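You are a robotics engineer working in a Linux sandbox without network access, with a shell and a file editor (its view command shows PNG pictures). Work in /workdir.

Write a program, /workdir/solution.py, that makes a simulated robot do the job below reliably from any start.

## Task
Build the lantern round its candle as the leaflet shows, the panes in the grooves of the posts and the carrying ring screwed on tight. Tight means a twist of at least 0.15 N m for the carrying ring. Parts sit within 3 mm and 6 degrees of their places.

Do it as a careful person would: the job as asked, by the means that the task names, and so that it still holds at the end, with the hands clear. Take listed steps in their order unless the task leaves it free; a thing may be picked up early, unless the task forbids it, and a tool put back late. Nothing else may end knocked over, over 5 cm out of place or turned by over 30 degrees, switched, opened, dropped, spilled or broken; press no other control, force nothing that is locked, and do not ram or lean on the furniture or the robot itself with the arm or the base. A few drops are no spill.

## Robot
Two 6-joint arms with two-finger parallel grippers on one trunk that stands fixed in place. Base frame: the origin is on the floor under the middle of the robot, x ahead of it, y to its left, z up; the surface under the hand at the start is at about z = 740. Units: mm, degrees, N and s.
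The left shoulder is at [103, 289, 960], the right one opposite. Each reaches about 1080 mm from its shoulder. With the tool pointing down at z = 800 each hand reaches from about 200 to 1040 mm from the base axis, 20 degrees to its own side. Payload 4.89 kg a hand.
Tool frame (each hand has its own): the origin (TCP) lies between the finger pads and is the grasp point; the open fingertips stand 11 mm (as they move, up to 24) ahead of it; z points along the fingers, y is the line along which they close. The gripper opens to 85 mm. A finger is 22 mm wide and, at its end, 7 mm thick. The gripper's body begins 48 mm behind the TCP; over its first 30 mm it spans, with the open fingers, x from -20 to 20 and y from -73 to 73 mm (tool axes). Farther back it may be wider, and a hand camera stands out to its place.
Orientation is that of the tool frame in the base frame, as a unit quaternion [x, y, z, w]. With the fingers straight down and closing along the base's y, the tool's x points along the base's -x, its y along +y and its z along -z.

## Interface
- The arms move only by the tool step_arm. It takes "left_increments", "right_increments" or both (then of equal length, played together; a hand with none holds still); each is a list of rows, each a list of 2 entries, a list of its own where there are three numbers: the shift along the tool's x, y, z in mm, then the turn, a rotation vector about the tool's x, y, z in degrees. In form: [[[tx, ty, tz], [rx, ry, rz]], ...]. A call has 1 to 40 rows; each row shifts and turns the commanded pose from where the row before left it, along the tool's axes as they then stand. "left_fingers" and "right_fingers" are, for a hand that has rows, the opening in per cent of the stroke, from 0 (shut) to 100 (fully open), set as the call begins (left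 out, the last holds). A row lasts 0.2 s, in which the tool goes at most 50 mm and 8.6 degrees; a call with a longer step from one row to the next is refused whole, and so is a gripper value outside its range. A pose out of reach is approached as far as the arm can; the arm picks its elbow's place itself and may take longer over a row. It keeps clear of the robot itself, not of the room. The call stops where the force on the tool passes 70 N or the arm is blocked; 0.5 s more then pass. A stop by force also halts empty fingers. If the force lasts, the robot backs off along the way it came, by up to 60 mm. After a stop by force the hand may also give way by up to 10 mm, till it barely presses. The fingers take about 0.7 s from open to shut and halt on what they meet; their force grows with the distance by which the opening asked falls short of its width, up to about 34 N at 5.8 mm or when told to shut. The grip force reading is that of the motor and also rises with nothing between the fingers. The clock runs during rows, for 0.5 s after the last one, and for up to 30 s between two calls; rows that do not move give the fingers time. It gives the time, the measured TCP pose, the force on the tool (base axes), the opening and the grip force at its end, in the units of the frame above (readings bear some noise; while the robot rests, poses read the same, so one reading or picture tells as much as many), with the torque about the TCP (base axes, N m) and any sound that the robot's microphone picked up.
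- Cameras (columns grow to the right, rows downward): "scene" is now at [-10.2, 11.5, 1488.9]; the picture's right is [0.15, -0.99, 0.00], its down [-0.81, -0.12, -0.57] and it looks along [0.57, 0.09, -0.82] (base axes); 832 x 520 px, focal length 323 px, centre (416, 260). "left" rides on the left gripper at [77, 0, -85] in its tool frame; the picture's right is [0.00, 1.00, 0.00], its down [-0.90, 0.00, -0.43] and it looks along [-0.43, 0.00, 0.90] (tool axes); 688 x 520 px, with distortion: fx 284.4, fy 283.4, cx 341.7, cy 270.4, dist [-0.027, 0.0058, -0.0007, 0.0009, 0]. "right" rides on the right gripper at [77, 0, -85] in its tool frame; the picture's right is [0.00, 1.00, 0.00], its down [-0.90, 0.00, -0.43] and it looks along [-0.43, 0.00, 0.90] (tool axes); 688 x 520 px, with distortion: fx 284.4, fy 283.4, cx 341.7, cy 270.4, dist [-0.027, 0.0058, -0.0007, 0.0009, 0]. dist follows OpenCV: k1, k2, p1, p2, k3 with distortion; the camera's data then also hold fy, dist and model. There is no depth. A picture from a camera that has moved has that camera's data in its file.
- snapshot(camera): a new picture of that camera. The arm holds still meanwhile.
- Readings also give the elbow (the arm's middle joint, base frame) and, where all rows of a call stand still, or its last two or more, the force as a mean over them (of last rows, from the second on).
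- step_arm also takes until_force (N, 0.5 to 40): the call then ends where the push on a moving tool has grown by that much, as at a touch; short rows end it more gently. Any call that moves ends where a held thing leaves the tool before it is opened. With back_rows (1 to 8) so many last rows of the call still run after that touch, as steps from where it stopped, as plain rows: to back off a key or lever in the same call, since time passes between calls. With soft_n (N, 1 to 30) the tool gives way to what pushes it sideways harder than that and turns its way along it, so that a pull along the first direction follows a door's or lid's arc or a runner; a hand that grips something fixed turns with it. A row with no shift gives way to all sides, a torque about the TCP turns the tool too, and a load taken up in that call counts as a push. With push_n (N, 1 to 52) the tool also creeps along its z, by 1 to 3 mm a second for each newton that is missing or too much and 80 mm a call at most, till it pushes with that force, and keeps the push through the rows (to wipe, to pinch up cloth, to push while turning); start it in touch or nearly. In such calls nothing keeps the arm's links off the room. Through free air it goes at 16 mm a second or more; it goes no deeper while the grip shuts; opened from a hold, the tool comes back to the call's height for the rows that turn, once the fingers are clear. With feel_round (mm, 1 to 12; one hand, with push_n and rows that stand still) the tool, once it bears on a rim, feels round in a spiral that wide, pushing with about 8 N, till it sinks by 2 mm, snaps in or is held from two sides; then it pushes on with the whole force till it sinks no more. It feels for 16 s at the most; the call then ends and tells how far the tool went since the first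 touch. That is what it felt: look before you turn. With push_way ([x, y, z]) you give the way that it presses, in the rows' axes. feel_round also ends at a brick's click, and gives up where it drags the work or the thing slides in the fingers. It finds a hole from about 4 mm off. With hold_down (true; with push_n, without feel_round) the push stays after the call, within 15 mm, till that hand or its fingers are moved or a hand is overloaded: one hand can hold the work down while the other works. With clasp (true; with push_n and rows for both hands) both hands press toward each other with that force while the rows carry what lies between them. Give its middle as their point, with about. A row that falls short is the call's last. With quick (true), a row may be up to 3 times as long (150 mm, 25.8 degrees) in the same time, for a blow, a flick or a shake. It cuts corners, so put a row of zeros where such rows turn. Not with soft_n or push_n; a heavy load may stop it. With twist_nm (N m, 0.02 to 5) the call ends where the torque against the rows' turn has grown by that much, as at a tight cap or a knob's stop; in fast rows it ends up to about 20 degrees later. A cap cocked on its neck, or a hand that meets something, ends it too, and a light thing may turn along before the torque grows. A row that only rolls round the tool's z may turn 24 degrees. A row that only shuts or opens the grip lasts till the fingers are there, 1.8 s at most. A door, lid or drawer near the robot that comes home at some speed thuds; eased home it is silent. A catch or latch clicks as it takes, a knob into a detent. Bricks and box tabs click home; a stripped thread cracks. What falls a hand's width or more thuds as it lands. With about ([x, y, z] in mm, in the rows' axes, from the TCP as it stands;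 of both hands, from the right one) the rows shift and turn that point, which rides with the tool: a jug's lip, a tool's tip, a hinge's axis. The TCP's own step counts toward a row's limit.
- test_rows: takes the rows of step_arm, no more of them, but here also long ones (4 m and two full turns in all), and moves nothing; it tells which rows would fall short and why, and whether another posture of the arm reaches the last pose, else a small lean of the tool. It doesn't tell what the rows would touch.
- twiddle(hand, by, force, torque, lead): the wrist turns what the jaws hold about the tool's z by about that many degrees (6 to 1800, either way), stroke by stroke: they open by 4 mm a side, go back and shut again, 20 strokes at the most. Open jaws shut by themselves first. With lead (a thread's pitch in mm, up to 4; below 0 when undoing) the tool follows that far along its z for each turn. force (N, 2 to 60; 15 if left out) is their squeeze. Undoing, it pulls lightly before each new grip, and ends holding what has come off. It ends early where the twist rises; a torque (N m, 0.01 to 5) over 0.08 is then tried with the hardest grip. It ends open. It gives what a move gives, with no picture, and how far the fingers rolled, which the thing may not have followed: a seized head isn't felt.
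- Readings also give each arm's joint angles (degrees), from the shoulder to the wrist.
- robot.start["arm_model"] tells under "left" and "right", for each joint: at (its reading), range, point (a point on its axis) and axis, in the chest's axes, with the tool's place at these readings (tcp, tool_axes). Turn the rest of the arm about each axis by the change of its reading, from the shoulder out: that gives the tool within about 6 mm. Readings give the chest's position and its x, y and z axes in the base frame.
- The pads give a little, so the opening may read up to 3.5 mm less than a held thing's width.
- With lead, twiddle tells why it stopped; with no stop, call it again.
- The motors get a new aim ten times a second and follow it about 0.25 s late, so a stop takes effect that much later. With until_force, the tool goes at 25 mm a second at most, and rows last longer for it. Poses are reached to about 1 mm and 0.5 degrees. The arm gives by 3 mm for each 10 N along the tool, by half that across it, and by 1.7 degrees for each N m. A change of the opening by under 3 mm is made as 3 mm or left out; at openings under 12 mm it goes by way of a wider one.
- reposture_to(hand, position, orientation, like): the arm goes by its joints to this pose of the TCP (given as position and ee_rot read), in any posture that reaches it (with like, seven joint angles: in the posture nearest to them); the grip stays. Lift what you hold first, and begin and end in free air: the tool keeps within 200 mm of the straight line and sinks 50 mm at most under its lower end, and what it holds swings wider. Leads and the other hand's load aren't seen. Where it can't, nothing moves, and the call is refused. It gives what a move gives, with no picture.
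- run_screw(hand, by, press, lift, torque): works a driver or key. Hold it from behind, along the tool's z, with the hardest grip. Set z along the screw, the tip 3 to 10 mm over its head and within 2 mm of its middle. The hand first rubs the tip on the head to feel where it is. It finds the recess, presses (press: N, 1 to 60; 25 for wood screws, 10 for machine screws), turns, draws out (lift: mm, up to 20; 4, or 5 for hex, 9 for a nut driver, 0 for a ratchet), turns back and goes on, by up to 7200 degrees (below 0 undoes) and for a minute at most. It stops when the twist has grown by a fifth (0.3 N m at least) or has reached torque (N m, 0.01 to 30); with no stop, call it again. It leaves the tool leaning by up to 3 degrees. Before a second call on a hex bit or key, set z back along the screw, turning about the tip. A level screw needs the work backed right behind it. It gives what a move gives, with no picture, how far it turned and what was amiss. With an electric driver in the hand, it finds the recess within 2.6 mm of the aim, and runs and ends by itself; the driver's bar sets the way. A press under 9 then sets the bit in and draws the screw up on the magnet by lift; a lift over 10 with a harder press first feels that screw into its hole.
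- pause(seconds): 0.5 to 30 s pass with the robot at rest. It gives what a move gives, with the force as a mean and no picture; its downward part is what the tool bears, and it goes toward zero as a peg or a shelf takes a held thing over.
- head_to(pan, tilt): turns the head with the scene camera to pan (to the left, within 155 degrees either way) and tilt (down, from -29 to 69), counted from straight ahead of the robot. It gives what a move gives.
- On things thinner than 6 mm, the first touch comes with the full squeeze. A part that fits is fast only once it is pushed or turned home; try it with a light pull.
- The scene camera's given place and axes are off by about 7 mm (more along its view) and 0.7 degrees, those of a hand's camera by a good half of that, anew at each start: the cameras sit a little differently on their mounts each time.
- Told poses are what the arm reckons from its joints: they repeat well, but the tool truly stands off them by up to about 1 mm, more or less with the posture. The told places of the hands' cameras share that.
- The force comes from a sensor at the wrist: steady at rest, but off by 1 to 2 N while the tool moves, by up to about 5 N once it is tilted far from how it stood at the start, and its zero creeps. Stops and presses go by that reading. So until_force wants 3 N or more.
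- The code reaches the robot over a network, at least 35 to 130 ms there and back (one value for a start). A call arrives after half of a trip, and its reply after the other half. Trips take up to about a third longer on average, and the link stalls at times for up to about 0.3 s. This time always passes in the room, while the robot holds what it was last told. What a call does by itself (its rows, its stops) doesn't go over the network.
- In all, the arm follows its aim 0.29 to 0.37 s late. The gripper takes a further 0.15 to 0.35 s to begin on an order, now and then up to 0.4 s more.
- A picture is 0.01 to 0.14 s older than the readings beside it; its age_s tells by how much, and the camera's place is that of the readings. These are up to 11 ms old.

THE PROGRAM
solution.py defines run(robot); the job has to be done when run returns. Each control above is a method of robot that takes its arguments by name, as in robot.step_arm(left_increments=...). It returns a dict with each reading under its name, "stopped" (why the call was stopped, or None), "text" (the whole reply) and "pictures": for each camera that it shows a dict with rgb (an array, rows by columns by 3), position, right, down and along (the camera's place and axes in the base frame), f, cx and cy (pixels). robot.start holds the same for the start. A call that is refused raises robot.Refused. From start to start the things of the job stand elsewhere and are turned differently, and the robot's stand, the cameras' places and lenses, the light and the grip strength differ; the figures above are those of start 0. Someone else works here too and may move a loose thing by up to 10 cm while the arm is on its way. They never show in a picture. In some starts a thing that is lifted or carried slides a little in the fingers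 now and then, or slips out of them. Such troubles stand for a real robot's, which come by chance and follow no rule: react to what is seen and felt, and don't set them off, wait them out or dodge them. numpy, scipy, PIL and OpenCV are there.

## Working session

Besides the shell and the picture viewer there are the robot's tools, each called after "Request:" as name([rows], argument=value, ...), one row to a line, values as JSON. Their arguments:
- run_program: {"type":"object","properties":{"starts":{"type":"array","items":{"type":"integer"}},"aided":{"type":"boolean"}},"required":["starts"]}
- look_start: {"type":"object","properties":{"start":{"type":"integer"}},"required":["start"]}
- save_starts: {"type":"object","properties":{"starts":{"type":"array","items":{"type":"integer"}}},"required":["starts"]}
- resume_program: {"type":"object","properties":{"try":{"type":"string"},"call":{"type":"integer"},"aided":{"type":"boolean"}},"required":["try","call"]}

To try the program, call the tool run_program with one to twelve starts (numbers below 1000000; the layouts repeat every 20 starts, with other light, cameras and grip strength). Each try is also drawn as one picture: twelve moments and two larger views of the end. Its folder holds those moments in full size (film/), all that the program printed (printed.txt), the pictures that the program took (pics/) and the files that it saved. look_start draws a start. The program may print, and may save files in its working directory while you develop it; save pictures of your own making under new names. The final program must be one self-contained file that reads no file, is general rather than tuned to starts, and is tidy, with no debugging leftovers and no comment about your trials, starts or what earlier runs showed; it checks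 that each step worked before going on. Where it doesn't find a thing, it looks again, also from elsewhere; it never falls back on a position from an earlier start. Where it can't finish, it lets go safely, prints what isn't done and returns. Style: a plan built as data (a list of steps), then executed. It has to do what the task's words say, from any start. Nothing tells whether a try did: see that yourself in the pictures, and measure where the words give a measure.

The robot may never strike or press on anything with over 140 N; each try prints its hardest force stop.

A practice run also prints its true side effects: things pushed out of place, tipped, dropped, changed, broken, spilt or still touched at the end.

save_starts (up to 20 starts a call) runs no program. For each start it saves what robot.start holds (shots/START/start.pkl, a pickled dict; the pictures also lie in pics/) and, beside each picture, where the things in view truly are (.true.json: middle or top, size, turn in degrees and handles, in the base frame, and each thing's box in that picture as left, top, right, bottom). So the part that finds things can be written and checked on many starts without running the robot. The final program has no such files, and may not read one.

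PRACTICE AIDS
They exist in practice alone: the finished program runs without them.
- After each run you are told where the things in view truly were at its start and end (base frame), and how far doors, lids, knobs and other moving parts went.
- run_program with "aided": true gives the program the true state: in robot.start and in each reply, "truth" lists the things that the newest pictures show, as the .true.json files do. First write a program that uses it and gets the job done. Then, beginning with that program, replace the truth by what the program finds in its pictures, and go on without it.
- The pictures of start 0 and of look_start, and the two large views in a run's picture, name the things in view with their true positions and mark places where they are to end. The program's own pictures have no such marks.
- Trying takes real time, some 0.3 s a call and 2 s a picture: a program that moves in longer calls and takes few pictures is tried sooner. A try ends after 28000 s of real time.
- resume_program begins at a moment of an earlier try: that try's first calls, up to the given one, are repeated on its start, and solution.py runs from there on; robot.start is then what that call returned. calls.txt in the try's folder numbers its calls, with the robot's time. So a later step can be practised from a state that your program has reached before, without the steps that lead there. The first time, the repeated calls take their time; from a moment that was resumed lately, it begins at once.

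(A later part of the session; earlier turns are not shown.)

Request:
run_program(starts=[20,23,24,26,27,28,29,31,32,33,34,37], aided=true)

```text
start 20: the program ran to its end; ended at 884 s after 372 calls; force stops 0; side effects: none; picture: runs/028_start20/film.png
truly, at the start (base frame, mm): battery candle middle [310.0, 84.0, 784.0], turned -82.0 degrees; corner post middle [399.0, 474.0, 838.0], turned -68.0 degrees; corner post middle [417.0, 430.0, 838.0], turned -68.0 degrees; corner post middle [435.0, 385.0, 838.0], turned -68.0 degrees; corner post middle [453.0, 341.0, 838.0], turned -68.0 degrees; framed pane middle [604.0, 425.0, 818.0], turned 16.0 degrees; framed pane middle [614.0, 388.0, 818.0], turned 16.0 degrees; framed pane middle [628.0, 340.0, 818.0], turned 16.0 degrees; framed pane middle [638.0, 304.0, 818.0], turned 16.0 degrees; lantern roof middle [396.0, -238.0, 778.0], turned 132.0 degrees; vent hood middle [541.0, -181.0, 745.0], turned -30.0 degrees; carrying ring middle [522.0, -19.0, 748.0], turned 136.0 degrees; leaflet middle [760.0, -153.0, 873.0], turned -96.0 degrees; lantern base middle [490.0, 100.0, 757.0], turned -90.0 degrees; post holder middle [426.0, 408.0, 754.0], turned -68.0 degrees; pane holder middle [621.0, 364.0, 752.0], turned -74.0 degrees
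truly, at the end (base frame, mm): battery candle middle [490.0, 101.0, 811.0], turned -68.0 degrees; corner post middle [440.0, 150.0, 836.0], turned -91.0 degrees; corner post middle [540.0, 149.0, 836.0], turned -1.0 degrees; corner post middle [440.0, 50.0, 836.0], turned -1.0 degrees; corner post middle [540.0, 49.0, 836.0], turned -1.0 degrees; framed pane middle [490.0, 150.0, 836.0], turned -1.0 degrees; framed pane middle [440.0, 100.0, 836.0], turned 89.0 degrees; framed pane middle [540.0, 99.0, 836.0], turned 89.0 degrees; framed pane middle [489.0, 50.0, 836.0], turned -1.0 degrees; lantern roof middle [490.0, 100.0, 945.0], turned 89.0 degrees; vent hood middle [491.0, 99.0, 970.0], turned -50.0 degrees; carrying ring middle [490.0, 100.0, 1001.0], turned 145.0 degrees; post holder middle [426.0, 408.0, 754.0], turned -68.0 degrees
The lantern is built.
[372   884] end; placed 12 real 1237 cpu 146

start 23: the program ran to its end; ended at 1046 s after 456 calls; force stops 0; side effects: none; picture: runs/028_start23/film.png
truly, at the start (base frame, mm): battery candle middle [703.0, -157.0, 784.0], turned -94.0 degrees; corner post middle [457.0, 228.0, 838.0], turned -77.0 degrees; corner post middle [468.0, 182.0, 838.0], turned -77.0 degrees; corner post middle [479.0, 135.0, 838.0], turned -77.0 degrees; corner post middle [490.0, 88.0, 838.0], turned -77.0 degrees; framed pane middle [628.0, 234.0, 818.0], turned -8.0 degrees; framed pane middle [623.0, 196.0, 818.0], turned -8.0 degrees; framed pane middle [616.0, 147.0, 818.0], turned -8.0 degrees; framed pane middle [611.0, 109.0, 818.0], turned -8.0 degrees; lantern roof middle [564.0, -493.0, 778.0], turned 30.0 degrees; vent hood middle [421.0, -127.0, 745.0], turned 133.0 degrees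; carrying ring middle [456.0, -302.0, 748.0], turned 54.0 degrees; pane holder middle [620.0, 172.0, 752.0], turned -98.0 degrees; post holder middle [473.0, 158.0, 754.0], turned -77.0 degrees; lantern base middle [590.0, -100.0, 757.0], turned -90.0 degrees
truly, at the end (base frame, mm): battery candle middle [590.0, -100.0, 811.0], turned -90.0 degrees; corner post middle [540.0, -50.0, 836.0], turned -91.0 degrees; corner post middle [640.0, -51.0, 836.0], turned -91.0 degrees; corner post middle [540.0, -150.0, 836.0], turned -1.0 degrees; corner post middle [640.0, -151.0, 836.0], turned -1.0 degrees; framed pane middle [590.0, -50.0, 836.0], turned -1.0 degrees; framed pane middle [540.0, -99.0, 836.0], turned -91.0 degrees; framed pane middle [640.0, -100.0, 836.0], turned -91.0 degrees; framed pane middle [590.0, -150.0, 836.0], turned -1.0 degrees; lantern roof middle [590.0, -100.0, 945.0], turned -1.0 degrees; vent hood middle [590.0, -101.0, 970.0], turned 153.0 degrees; carrying ring middle [590.0, -100.0, 1001.0], turned 127.0 degrees
[109   254] !! follow: Trouble the post slipped out of the fingers
[122   284] ## hunted post 0.97/0.96/0.72 [667.5 -18.2 749.6] z.z=-0.00 in None true [667.0, -17.0, 748.0] tilt 90 d=[ 0.5 -1.2  1.6]
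[347   774] !! grasp: Trouble the fingers do not shut on the vent hood
[352   793] !! sight: Trouble the vent hood has moved
The lantern is built.
[456  1046] end; placed 12 real 1432 cpu 189

start 24: the program ran to its end; ended at 737 s after 316 calls; force stops 0; side effects: none; picture: runs/028_start24/film.png
truly, at the start (base frame, mm): battery candle middle [432.0, -359.0, 784.0], turned -48.0 degrees; corner post middle [403.0, 303.0, 838.0], turned -76.0 degrees; corner post middle [415.0, 256.0, 838.0], turned -76.0 degrees; corner post middle [427.0, 210.0, 838.0], turned -76.0 degrees; corner post middle [439.0, 163.0, 838.0], turned -76.0 degrees; framed pane middle [605.0, 395.0, 818.0], turned -14.0 degrees; framed pane middle [595.0, 358.0, 818.0], turned -14.0 degrees; framed pane middle [583.0, 309.0, 818.0], turned -14.0 degrees; framed pane middle [574.0, 272.0, 818.0], turned -14.0 degrees; lantern roof middle [609.0, -184.0, 778.0], turned 170.0 degrees; vent hood middle [443.0, -232.0, 745.0], turned 56.0 degrees; carrying ring middle [368.0, -39.0, 748.0], turned 39.0 degrees; leaflet middle [833.0, -190.0, 873.0], turned -94.0 degrees; pane holder middle [589.0, 333.0, 752.0], turned -104.0 degrees; post holder middle [421.0, 233.0, 754.0], turned -76.0 degrees; lantern base middle [540.0, 50.0, 757.0], turned -90.0 degrees
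truly, at the end (base frame, mm): battery candle middle [539.0, 50.0, 811.0], turned -50.0 degrees; corner post middle [490.0, 100.0, 836.0], turned -90.0 degrees; corner post middle [596.0, 106.0, 837.0], turned 0.0 degrees; corner post middle [490.0, 0.0, 836.0], turned -1.0 degrees; corner post middle [596.0, 0.0, 837.0], turned 0.0 degrees; framed pane middle [603.0, 393.0, 818.0], turned -14.0 degrees; framed pane middle [621.0, 319.0, 766.0], turned -14.0 degrees; framed pane middle [596.0, 51.0, 836.0], turned -90.0 degrees; framed pane middle [541.0, 0.0, 836.0], turned 0.0 degrees; lantern roof middle [609.0, -184.0, 778.0], turned 170.0 degrees; vent hood middle [443.0, -232.0, 745.0], turned 56.0 degrees; carrying ring middle [368.0, -39.0, 748.0], turned 39.0 degrees
[304   673] !! sight: Trouble the pane is not where it was seen
[315   716] ## hunted pane 0.71/0.87/0.69 [621.1 319.7 764.4] z.z=0.00 in None true [621.0, 319.0, 766.0] tilt 90 d=[ 0.1  0.7 -1.6]
[315   716] ## hand over pane
[315   716] !! lay: Stuck the pane cannot be reached where it lies
[315   716] ## hand over pane
[315   716] !! lay: Stuck the pane cannot be reached where it lies
[316   737] end; placed 7 real 1158 cpu 208

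start 26: the program ran to its end; ended at 655 s after 237 calls; force stops 0; side effects: lantern post holder tipped; picture: runs/028_start26/film.png
truly, at the start (base frame, mm): battery candle middle [391.0, -201.0, 784.0], turned -21.0 degrees; corner post middle [403.0, 219.0, 838.0], turned -91.0 degrees; corner post middle [402.0, 171.0, 838.0], turned -91.0 degrees; corner post middle [401.0, 123.0, 838.0], turned -91.0 degrees; corner post middle [400.0, 75.0, 838.0], turned -91.0 degrees; framed pane middle [593.0, 269.0, 818.0], turned 22.0 degrees; framed pane middle [608.0, 234.0, 818.0], turned 22.0 degrees; framed pane middle [627.0, 188.0, 818.0], turned 22.0 degrees; framed pane middle [642.0, 153.0, 818.0], turned 22.0 degrees; lantern roof middle [572.0, -285.0, 778.0], turned -172.0 degrees; vent hood middle [375.0, -428.0, 745.0], turned -127.0 degrees; carrying ring middle [416.0, -290.0, 748.0], turned 9.0 degrees; leaflet middle [809.0, -263.0, 873.0], turned -101.0 degrees; pane holder middle [617.0, 211.0, 752.0], turned -68.0 degrees; post holder middle [401.0, 147.0, 754.0], turned -91.0 degrees; lantern base middle [490.0, -50.0, 757.0], turned -90.0 degrees
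truly, at the end (base frame, mm): battery candle middle [491.0, -51.0, 811.0], turned -21.0 degrees; corner post middle [540.0, -100.0, 836.0], turned 90.0 degrees; corner post middle [422.0, 4.0, 789.0], turned 10.0 degrees; corner post middle [468.0, 23.0, 814.0], turned 11.0 degrees; corner post middle [532.0, 22.0, 776.0], turned 22.0 degrees; framed pane middle [593.0, 269.0, 818.0], turned 22.0 degrees; framed pane middle [608.0, 234.0, 818.0], turned 22.0 degrees; framed pane middle [627.0, 188.0, 818.0], turned 22.0 degrees; framed pane middle [642.0, 153.0, 818.0], turned 22.0 degrees; lantern roof middle [572.0, -285.0, 778.0], turned -172.0 degrees; vent hood middle [375.0, -428.0, 745.0], turned -127.0 degrees; carrying ring middle [416.0, -290.0, 748.0], turned 9.0 degrees
[ 67   168] !! follow: Trouble the post slipped out of the fingers
[ 80   222] ## hunted post 0.86/0.83/0.68 [378.  -14.6 789.2] z.z=0.18 in None true [378.0, -14.0, 790.0] tilt 80 d=[-0.  -0.6 -0.8]
[ 92   271] !! follow: Trouble the post slipped out of the fingers
[102   294] ## hunted post 0.95/0.97/0.82 [496.  370.1 748.5] z.z=-0.00 in None true [495.0, 372.0, 748.0] tilt 90 d=[ 1.  -1.9  0.5]
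[102   294] ## hand over post
[121   355] !! grasp: Trouble the fingers do not shut on the post
[121   355] ## hand over post
[150   434] !! sight: Trouble the post holder is not where it was seen
[196   558] !! hunt: Stuck the post holder is not found
[236   652] !! hunt: Stuck the post holder is not found
[237   655] end; placed 2 real 915 cpu 166

start 27: the program ran to its end; ended at 2421 s after 1150 calls; force stops 0; side effects: none; picture: runs/028_start27/film.png
truly, at the start (base frame, mm): battery candle middle [522.0, -438.0, 784.0], turned 114.0 degrees; corner post middle [458.0, 315.0, 838.0], turned -100.0 degrees; corner post middle [449.0, 267.0, 838.0], turned -100.0 degrees; corner post middle [441.0, 220.0, 838.0], turned -100.0 degrees; corner post middle [432.0, 173.0, 838.0], turned -100.0 degrees; framed pane middle [707.0, 330.0, 818.0], turned -17.0 degrees; framed pane middle [696.0, 294.0, 818.0], turned -17.0 degrees; framed pane middle [681.0, 246.0, 818.0], turned -17.0 degrees; framed pane middle [670.0, 210.0, 818.0], turned -17.0 degrees; lantern roof middle [567.0, -234.0, 778.0], turned -160.0 degrees; vent hood middle [422.0, 59.0, 745.0], turned -59.0 degrees; carrying ring middle [424.0, -84.0, 748.0], turned -138.0 degrees; pane holder middle [688.0, 270.0, 752.0], turned -107.0 degrees; post holder middle [445.0, 244.0, 754.0], turned -100.0 degrees; lantern base middle [590.0, 0.0, 757.0], turned -90.0 degrees; leaflet middle [872.0, -336.0, 873.0], turned -98.0 degrees
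truly, at the end (base frame, mm): battery candle middle [590.0, 0.0, 811.0], turned 73.0 degrees; corner post middle [540.0, 50.0, 836.0], turned -90.0 degrees; corner post middle [640.0, 50.0, 836.0], turned 180.0 degrees; corner post middle [540.0, -56.0, 837.0], turned 180.0 degrees; corner post middle [640.0, -56.0, 837.0], turned 180.0 degrees; framed pane middle [590.0, 50.0, 836.0], turned 0.0 degrees; framed pane middle [540.0, -1.0, 836.0], turned -90.0 degrees; framed pane middle [640.0, -1.0, 836.0], turned -90.0 degrees; framed pane middle [590.0, -56.0, 836.0], turned 0.0 degrees; lantern roof middle [493.0, -336.0, 778.0], turned 180.0 degrees; vent hood middle [422.0, 59.0, 745.0], turned -59.0 degrees; carrying ring middle [424.0, -84.0, 748.0], turned -138.0 degrees
[ 38   107] !! sight: Trouble the candle has moved
[405   859] !! set_in: Trouble the roof does not go in
[526  1107] !! set_in: Trouble the roof does not go in
[642  1350] !! set_in: Trouble the roof does not go in
[758  1595] !! set_in: Trouble the roof does not go in
[770  1639] !! follow: Trouble the roof slipped out of the fingers
[782  1680] ## hunted roof 0.99/0.59/0.46 [ 550.3 -274.   778.9] z.z=1.00 in None true [551.0, -274.0, 778.0] tilt 0 d=[-0.7 -0.   0.9]
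[908  1929] !! set_in: Trouble the roof does not go in
[1030  2170] !! set_in: Trouble the roof does not go in
[1148  2411] !! set_in: Trouble the roof does not go in
[1150  2421] end; placed 9 real 3127 cpu 653

start 28: the program ran to its end; ended at 842 s after 364 calls; force stops 0; side effects: none; picture: runs/028_start28/film.png
truly, at the start (base frame, mm): battery candle middle [481.0, -201.0, 784.0], turned -94.0 degrees; corner post middle [533.0, 380.0, 838.0], turned -97.0 degrees; corner post middle [528.0, 332.0, 838.0], turned -97.0 degrees; corner post middle [522.0, 284.0, 838.0], turned -97.0 degrees; corner post middle [517.0, 237.0, 838.0], turned -97.0 degrees; framed pane middle [678.0, 296.0, 818.0], turned 38.0 degrees; framed pane middle [701.0, 266.0, 818.0], turned 38.0 degrees; framed pane middle [732.0, 226.0, 818.0], turned 38.0 degrees; framed pane middle [755.0, 196.0, 818.0], turned 38.0 degrees; lantern roof middle [672.0, -209.0, 778.0], turned 28.0 degrees; vent hood middle [485.0, 38.0, 745.0], turned -136.0 degrees; carrying ring middle [522.0, -53.0, 748.0], turned -167.0 degrees; post holder middle [525.0, 308.0, 754.0], turned -97.0 degrees; lantern base middle [640.0, 50.0, 757.0], turned -90.0 degrees; pane holder middle [716.0, 246.0, 752.0], turned -52.0 degrees
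truly, at the end (base frame, mm): battery candle middle [640.0, 50.0, 811.0], turned -86.0 degrees; corner post middle [590.0, 100.0, 836.0], turned -91.0 degrees; corner post middle [690.0, 99.0, 836.0], turned 179.0 degrees; corner post middle [590.0, 0.0, 836.0], turned 179.0 degrees; corner post middle [690.0, -1.0, 836.0], turned 179.0 degrees; framed pane middle [640.0, 100.0, 836.0], turned -1.0 degrees; framed pane middle [590.0, 51.0, 836.0], turned 89.0 degrees; framed pane middle [690.0, 50.0, 836.0], turned 89.0 degrees; framed pane middle [640.0, 0.0, 836.0], turned -1.0 degrees; lantern roof middle [640.0, 50.0, 945.0], turned -1.0 degrees; vent hood middle [640.0, 50.0, 970.0], turned -140.0 degrees; carrying ring middle [640.0, 50.0, 1001.0], turned -47.0 degrees; post holder middle [525.0, 308.0, 754.0], turned -97.0 degrees
[362   833] BASE MOVED [639.6  49.7 740.5  -0.1   0.1  -1. ]
The lantern is built.
[364   842] end; placed 12 real 1171 cpu 133

start 29: the program ran to its end; ended at 840 s after 348 calls; force stops 0; side effects: none; picture: runs/028_start29/film.png
truly, at the start (base frame, mm): battery candle middle [342.0, -4.0, 784.0], turned 149.0 degrees; corner post middle [347.0, 331.0, 838.0], turned -101.0 degrees; corner post middle [338.0, 284.0, 838.0], turned -101.0 degrees; corner post middle [329.0, 237.0, 838.0], turned -101.0 degrees; corner post middle [319.0, 190.0, 838.0], turned -101.0 degrees; framed pane middle [482.0, 342.0, 818.0], turned 13.0 degrees; framed pane middle [490.0, 305.0, 818.0], turned 13.0 degrees; framed pane middle [501.0, 256.0, 818.0], turned 13.0 degrees; framed pane middle [510.0, 219.0, 818.0], turned 13.0 degrees; lantern roof middle [501.0, -349.0, 778.0], turned 137.0 degrees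; vent hood middle [601.0, -172.0, 745.0], turned -13.0 degrees; carrying ring middle [463.0, -203.0, 748.0], turned 28.0 degrees; pane holder middle [496.0, 280.0, 752.0], turned -77.0 degrees; post holder middle [333.0, 261.0, 754.0], turned -101.0 degrees; lantern base middle [490.0, 0.0, 757.0], turned -90.0 degrees; leaflet middle [795.0, -207.0, 873.0], turned -102.0 degrees
truly, at the end (base frame, mm): battery candle middle [490.0, 0.0, 811.0], turned 153.0 degrees; corner post middle [440.0, 50.0, 836.0], turned -90.0 degrees; corner post middle [540.0, 49.0, 836.0], turned 179.0 degrees; corner post middle [440.0, -50.0, 836.0], turned 178.0 degrees; corner post middle [540.0, -51.0, 836.0], turned 179.0 degrees; framed pane middle [490.0, 50.0, 836.0], turned -1.0 degrees; framed pane middle [440.0, 1.0, 836.0], turned -91.0 degrees; framed pane middle [540.0, -1.0, 836.0], turned -91.0 degrees; framed pane middle [489.0, -50.0, 836.0], turned -1.0 degrees; lantern roof middle [490.0, 0.0, 945.0], turned 179.0 degrees; vent hood middle [489.0, 0.0, 970.0], turned -33.0 degrees; carrying ring middle [490.0, 0.0, 1001.0], turned 129.0 degrees
[346   831] BASE MOVED [491.3   0.9 741.    0.   -0.1  -1.1]
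The lantern is built.
[348   840] end; placed 12 real 1127 cpu 124

start 31: the program ran to its end; ended at 982 s after 378 calls; force stops 0; side effects: none; picture: runs/028_start31/film.png
truly, at the start (base frame, mm): battery candle middle [393.0, -53.0, 784.0], turned 96.0 degrees; corner post middle [407.0, 262.0, 838.0], turned -91.0 degrees; corner post middle [406.0, 214.0, 838.0], turned -91.0 degrees; corner post middle [406.0, 167.0, 838.0], turned -91.0 degrees; corner post middle [405.0, 119.0, 838.0], turned -91.0 degrees; framed pane middle [558.0, 242.0, 818.0], turned -1.0 degrees; framed pane middle [558.0, 204.0, 818.0], turned -1.0 degrees; framed pane middle [557.0, 154.0, 818.0], turned -1.0 degrees; framed pane middle [557.0, 116.0, 818.0], turned -1.0 degrees; lantern roof middle [520.0, -162.0, 778.0], turned -101.0 degrees; vent hood middle [478.0, -334.0, 745.0], turned -159.0 degrees; carrying ring middle [381.0, -305.0, 748.0], turned -73.0 degrees; leaflet middle [812.0, -182.0, 873.0], turned -99.0 degrees; pane holder middle [558.0, 179.0, 752.0], turned -91.0 degrees; lantern base middle [540.0, 0.0, 757.0], turned -90.0 degrees; post holder middle [406.0, 190.0, 754.0], turned -91.0 degrees
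truly, at the end (base frame, mm): battery candle middle [540.0, 0.0, 811.0], turned 99.0 degrees; corner post middle [490.0, 50.0, 836.0], turned -91.0 degrees; corner post middle [590.0, 49.0, 836.0], turned -1.0 degrees; corner post middle [490.0, -50.0, 836.0], turned -1.0 degrees; corner post middle [590.0, -51.0, 836.0], turned -1.0 degrees; framed pane middle [540.0, 50.0, 836.0], turned -1.0 degrees; framed pane middle [490.0, 0.0, 836.0], turned -91.0 degrees; framed pane middle [590.0, 0.0, 836.0], turned -91.0 degrees; framed pane middle [539.0, -50.0, 836.0], turned -1.0 degrees; lantern roof middle [540.0, 0.0, 945.0], turned -91.0 degrees; vent hood middle [540.0, 0.0, 970.0], turned -162.0 degrees; carrying ring middle [540.0, 0.0, 1001.0], turned 131.0 degrees
[269   671] !! follow: Trouble the carrying ring slipped out of the fingers
[280   728] ## hunted carrying ring 0.96/0.67/0.46 [ 427.3 -261.   748.4] z.z=-0.20 in None true [426.0, -263.0, 748.0] tilt 102 d=[1.3 2.  0.4]
The lantern is built.
[378   982] end; placed 12 real 1402 cpu 221

start 32: the program ran to its end; ended at 860 s after 363 calls; force stops 0; side effects: none; picture: runs/028_start32/film.png
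truly, at the start (base frame, mm): battery candle middle [363.0, 42.0, 784.0], turned 119.0 degrees; corner post middle [347.0, 286.0, 838.0], turned -89.0 degrees; corner post middle [348.0, 238.0, 838.0], turned -89.0 degrees; corner post middle [349.0, 190.0, 838.0], turned -89.0 degrees; corner post middle [349.0, 142.0, 838.0], turned -89.0 degrees; framed pane middle [558.0, 247.0, 818.0], turned 25.0 degrees; framed pane middle [574.0, 212.0, 818.0], turned 25.0 degrees; framed pane middle [595.0, 167.0, 818.0], turned 25.0 degrees; framed pane middle [611.0, 132.0, 818.0], turned 25.0 degrees; lantern roof middle [463.0, -473.0, 778.0], turned 62.0 degrees; vent hood middle [425.0, -170.0, 745.0], turned -76.0 degrees; carrying ring middle [333.0, -136.0, 748.0], turned -32.0 degrees; leaflet middle [742.0, -320.0, 873.0], turned -107.0 degrees; pane holder middle [584.0, 189.0, 752.0], turned -65.0 degrees; post holder middle [348.0, 214.0, 754.0], turned -89.0 degrees; lantern base middle [490.0, -50.0, 757.0], turned -90.0 degrees
truly, at the end (base frame, mm): battery candle middle [490.0, -50.0, 811.0], turned 121.0 degrees; corner post middle [440.0, 0.0, 836.0], turned -91.0 degrees; corner post middle [540.0, -1.0, 836.0], turned -1.0 degrees; corner post middle [440.0, -100.0, 836.0], turned -1.0 degrees; corner post middle [540.0, -101.0, 836.0], turned -1.0 degrees; framed pane middle [491.0, 0.0, 836.0], turned -1.0 degrees; framed pane middle [440.0, -49.0, 836.0], turned 89.0 degrees; framed pane middle [540.0, -50.0, 836.0], turned 89.0 degrees; framed pane middle [490.0, -100.0, 836.0], turned -1.0 degrees; lantern roof middle [490.0, -50.0, 945.0], turned 89.0 degrees; vent hood middle [489.0, -51.0, 970.0], turned -84.0 degrees; carrying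 ring middle [490.0, -50.0, 1001.0], turned 128.0 degrees
The lantern is built.
[363   860] end; placed 12 real 1202 cpu 141

start 33: the program ran to its end; ended at 832 s after 349 calls; force stops 0; side effects: none; picture: runs/028_start33/film.png
truly, at the start (base frame, mm): battery candle middle [379.0, 60.0, 784.0], turned 56.0 degrees; corner post middle [401.0, 403.0, 838.0], turned -98.0 degrees; corner post middle [394.0, 355.0, 838.0], turned -98.0 degrees; corner post middle [388.0, 308.0, 838.0], turned -98.0 degrees; corner post middle [381.0, 260.0, 838.0], turned -98.0 degrees; framed pane middle [617.0, 365.0, 818.0], turned 34.0 degrees; framed pane middle [638.0, 333.0, 818.0], turned 34.0 degrees; framed pane middle [665.0, 292.0, 818.0], turned 34.0 degrees; framed pane middle [686.0, 260.0, 818.0], turned 34.0 degrees; lantern roof middle [508.0, -294.0, 778.0], turned 18.0 degrees; vent hood middle [369.0, -44.0, 745.0], turned -137.0 degrees; carrying ring middle [552.0, -33.0, 748.0], turned 78.0 degrees; lantern base middle [540.0, 100.0, 757.0], turned -90.0 degrees; leaflet middle [854.0, -188.0, 873.0], turned -102.0 degrees; post holder middle [391.0, 331.0, 754.0], turned -98.0 degrees; pane holder middle [651.0, 312.0, 752.0], turned -56.0 degrees
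truly, at the end (base frame, mm): battery candle middle [540.0, 100.0, 811.0], turned 60.0 degrees; corner post middle [490.0, 150.0, 836.0], turned -91.0 degrees; corner post middle [590.0, 149.0, 836.0], turned 179.0 degrees; corner post middle [490.0, 50.0, 836.0], turned 179.0 degrees; corner post middle [590.0, 49.0, 836.0], turned 179.0 degrees; framed pane middle [540.0, 150.0, 836.0], turned -1.0 degrees; framed pane middle [490.0, 100.0, 836.0], turned 89.0 degrees; framed pane middle [590.0, 100.0, 836.0], turned 89.0 degrees; framed pane middle [540.0, 50.0, 836.0], turned -1.0 degrees; lantern roof middle [540.0, 100.0, 945.0], turned -1.0 degrees; vent hood middle [540.0, 100.0, 970.0], turned -135.0 degrees; carrying ring middle [540.0, 100.0, 1001.0], turned 132.0 degrees; post holder middle [391.0, 331.0, 754.0], turned -98.0 degrees
[348   831] !! follow: Trouble the right arm was stopped: it fell short
The lantern is built.
[349   832] end; placed 12 real 1160 cpu 123

start 34: the program ran to its end; ended at 1167 s after 395 calls; force stops 0; side effects: none; picture: runs/028_start34/film.png
truly, at the start (base frame, mm): battery candle middle [575.0, -81.0, 784.0], turned -49.0 degrees; corner post middle [356.0, 298.0, 838.0], turned -90.0 degrees; corner post middle [356.0, 250.0, 838.0], turned -90.0 degrees; corner post middle [357.0, 202.0, 838.0], turned -90.0 degrees; corner post middle [357.0, 154.0, 838.0], turned -90.0 degrees; framed pane middle [572.0, 384.0, 818.0], turned -1.0 degrees; framed pane middle [571.0, 346.0, 818.0], turned -1.0 degrees; framed pane middle [570.0, 296.0, 818.0], turned -1.0 degrees; framed pane middle [569.0, 258.0, 818.0], turned -1.0 degrees; lantern roof middle [524.0, -209.0, 778.0],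 turned 101.0 degrees; vent hood middle [354.0, -247.0, 745.0], turned -144.0 degrees; carrying ring middle [456.0, -380.0, 748.0], turned -99.0 degrees; leaflet middle [789.0, -183.0, 873.0], turned -106.0 degrees; pane holder middle [571.0, 321.0, 752.0], turned -91.0 degrees; lantern base middle [540.0, 50.0, 757.0], turned -90.0 degrees
truly, at the end (base frame, mm): battery candle middle [541.0, 50.0, 811.0], turned -67.0 degrees; corner post middle [490.0, 100.0, 836.0], turned -90.0 degrees; corner post middle [590.0, 99.0, 836.0], turned -1.0 degrees; corner post middle [490.0, 0.0, 836.0], turned 0.0 degrees; corner post middle [590.0, 0.0, 836.0], turned 1.0 degrees; framed pane middle [489.0, 50.0, 836.0], turned -90.0 degrees; framed pane middle [589.0, 49.0, 836.0], turned -90.0 degrees; framed pane middle [540.0, 0.0, 836.0], turned 0.0 degrees; lantern roof middle [540.0, 50.0, 945.0], turned 90.0 degrees; vent hood middle [541.0, 50.0, 970.0], turned -164.0 degrees; carrying ring middle [471.0, -378.0, 748.0], turned 1.0 degrees
[244   542] !! follow: Trouble the roof slipped out of the fingers
[256   582] ## hunted roof 0.99/0.64/0.51 [ 521.  -210.3  780. ] z.z=1.00 in None true [522.0, -210.0, 778.0] tilt 0 d=[-1.  -0.3  2. ]
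[308   766] !! grasp: Trouble the fingers do not shut on the carrying ring
[312   789] !! sight: Trouble the carrying ring has moved
[322   844] !! follow: Trouble the carrying ring slipped out of the fingers
[334   907] ## hunted carrying ring 0.95/0.69/0.48 [ 473.2 -383.9  749.5] z.z=-0.22 in None true [474.0, -384.0, 748.0] tilt 102 d=[-0.8  0.1  1.5]
[344   955] !! grasp: Trouble the fingers do not shut on the carrying ring
[348   996] !! sight: Trouble the carrying ring has moved
[359  1050] !! grasp: Trouble the fingers do not shut on the carrying ring
[362  1080] !! sight: Trouble the carrying ring has moved
[392  1153] !! follow: Trouble the carrying ring slipped out of the fingers
[395  1167] end; placed 11 real 1581 cpu 360

start 37: the program ran to its end; ended at 896 s after 362 calls; force stops 0; side effects: none; picture: runs/028_start37/film.png
truly, at the start (base frame, mm): battery candle middle [433.0, -114.0, 784.0], turned 2.0 degrees; corner post middle [458.0, 120.0, 838.0], turned -96.0 degrees; corner post middle [453.0, 72.0, 838.0], turned -96.0 degrees; corner post middle [448.0, 25.0, 838.0], turned -96.0 degrees; corner post middle [444.0, -23.0, 838.0], turned -96.0 degrees; framed pane middle [768.0, 153.0, 818.0], turned -22.0 degrees; framed pane middle [753.0, 117.0, 818.0], turned -22.0 degrees; framed pane middle [734.0, 71.0, 818.0], turned -22.0 degrees; framed pane middle [720.0, 36.0, 818.0], turned -22.0 degrees; lantern roof middle [496.0, -406.0, 778.0], turned -8.0 degrees; vent hood middle [626.0, -276.0, 745.0], turned -139.0 degrees; carrying ring middle [404.0, -213.0, 748.0], turned -58.0 degrees; leaflet middle [864.0, -420.0, 873.0], turned -98.0 degrees; post holder middle [451.0, 49.0, 754.0], turned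 -96.0 degrees; pane holder middle [744.0, 94.0, 752.0], turned -112.0 degrees; lantern base middle [590.0, -100.0, 757.0], turned -90.0 degrees
truly, at the end (base frame, mm): battery candle middle [591.0, -100.0, 811.0], turned -9.0 degrees; corner post middle [540.0, -50.0, 836.0], turned -91.0 degrees; corner post middle [640.0, -50.0, 836.0], turned -1.0 degrees; corner post middle [540.0, -150.0, 836.0], turned 179.0 degrees; corner post middle [640.0, -150.0, 836.0], turned 179.0 degrees; framed pane middle [590.0, -50.0, 836.0], turned -1.0 degrees; framed pane middle [540.0, -100.0, 836.0], turned -91.0 degrees; framed pane middle [640.0, -101.0, 836.0], turned -91.0 degrees; framed pane middle [590.0, -150.0, 836.0], turned -1.0 degrees; lantern roof middle [590.0, -100.0, 945.0], turned -1.0 degrees; vent hood middle [590.0, -100.0, 970.0], turned -146.0 degrees; carrying ring middle [590.0, -100.0, 1001.0], turned 130.0 degrees
The lantern is built.
[362   896] end; placed 12 real 1227 cpu 149
```

```bash
cd /workdir; ls; ls runs | tail -30; wc -l src/*; cat dev/build.sh; cat dev/rp.py
```

```text
dev
pics
runs
shots
solution.py
src
start0
tmp
026_start16
026_start17
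026_start18
026_start19
026_start8
026_start9
027_start0
027_start1
027_start10
027_start12
027_start15
027_start16
027_start17
027_start18
027_start19
027_start2
027_start5
027_start8
028_start20
028_start23
028_start24
028_start26
028_start27
028_start28
028_start29
028_start31
028_start32
028_start33
028_start34
028_start37
  266 src/a_geometry.py
  117 src/b_models.py
  408 src/c_vision.py
  307 src/d_motion.py
  276 src/e_bench.py
  492 src/f_job.py
 1866 total
#!/bin/bash
cd /workdir; if [ "$1" = final ]; then cat src/*.py > solution.py; else cat src/*.py dev/hook.py $@ > solution.py; fi
python3 -c "import ast;ast.parse(open('/workdir/solution.py').read())" && wc -l solution.py
"""Offline: rebuild the job at a call of a logged run."""
import os, pickle, glob, sys
os.environ['REPLAY']='1'
src=''.join(open(f).read() for f in sorted(glob.glob('/workdir/src/*.py')))+open('/workdir/dev/hook.py').read()
exec(compile(src,'sol','exec'),globals())
def unpack(o):
    o=dict(o); o['pictures']={c:{**p,'rgb':cv2.imdecode(p['rgb'],cv2.IMREAD_UNCHANGED)} for c,p in (o.get('pictures') or {}).items()}; return o
class Fake:
    class Refused(Exception): pass
    def __init__(s,log,n):
        s.log,s.n=log,n; s.start=unpack(log[0][2])
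    def __getattr__(s,name):
        def f(**k):
            s.n+=1; e=s.log[s.n]
            assert e[0]==name,(s.n,e[0],name)
            if e[2].get('truth'): G.truth=e[2]['truth']
            return unpack(e[2])
        return f
_L={}
def logof(run):
    if run not in _L: _L[run]=pickle.load(open(f'/workdir/runs/{run}/log.pkl','rb'))
    return _L[run]
def at(run,n):
    """job as it was just before call n+1"""
    log,states=logof(run)
    job=Job(Fake(log,n)); restore(job,states[n]); G.job=None
    job.bench.readings=next(e[2] for e in log[n::-1] if isinstance(e[2],dict) and 'left_position' in e[2])
    return job
def snaps(run): return [(i,e[1]) for i,e in enumerate(logof(run)[0]) if e[0]=='snapshot']
def pic(run,n,job=None):
    j=at(run,n-1); cam=logof(run)[0][n][1]
    arm={'left':j.bench.arms[0],'right':j.bench.arms[1]}.get(cam)
    return j.bench.picture(arm)
def overlay(p,things,others=(),crop=None,scale=2,reach=None,gain=1.0):
    im=np.clip(p.rgb*gain,0,255).astype(np.uint8)
    if crop is None:
        px=np.vstack([p.project(moved(t.pose,t.shape.points)) for t in things]); lo=np.maximum(px.min(0)-15,0).astype(int); hi=np.minimum(px.max(0)+15,im.shape[1::-1]).astype(int); crop=(*lo,*hi)
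    x0,y0,x1,y1=crop; im=cv2.resize(im[y0:y1,x0:x1],None,fx=scale,fy=scale,interpolation=cv2.INTER_CUBIC)
    for t in things:
        e=visible_edges(p,t,others)
        for q,o in zip(p.project(e[0]),e[3]):
            cv2.circle(im,tuple((((q-(x0,y0))+0.5)*scale-0.5).round().astype(int).tolist()),1,(255,0,0) if o else (0,255,255),-1)
    return im
def grid(ims,name,cols=None):
    cols=cols or len(ims); rows=[]
    for k in range(0,len(ims),cols):
        r=ims[k:k+cols]; h=max(i.shape[0] for i in r); rows.append(np.hstack([np.pad(i,((0,h-i.shape[0]),(0,4),(0,0))) for i in r]))
    w=max(r.shape[1] for r in rows); cv2.imwrite(f'/workdir/tmp/{name}.png',np.vstack([np.pad(r,((0,4),(0,w-r.shape[1]),(0,0))) for r in rows])[...,::-1])
def why(arm,pose,opening=None):
    b=arm.bench
    body=arm.body(pose[None],opening,arm.carried())[0]
    names=['table','wall','left','right']+['w1','w2']*b.wary+[t.name for t in b.known(arm.load) for _ in t.shape.boxes]+['other%d'%i for i in range(16)]
    obs=b.obstacles(arm)
    g=separations(body,obs)
    i,j=np.unravel_index(g.argmin(),g.shape)
    return f'easy {arm.posture(pose)[0]} roll {arm.posture(pose)[1]:.0f} gap {g.min():.1f} box {i} {names[j]}'
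```

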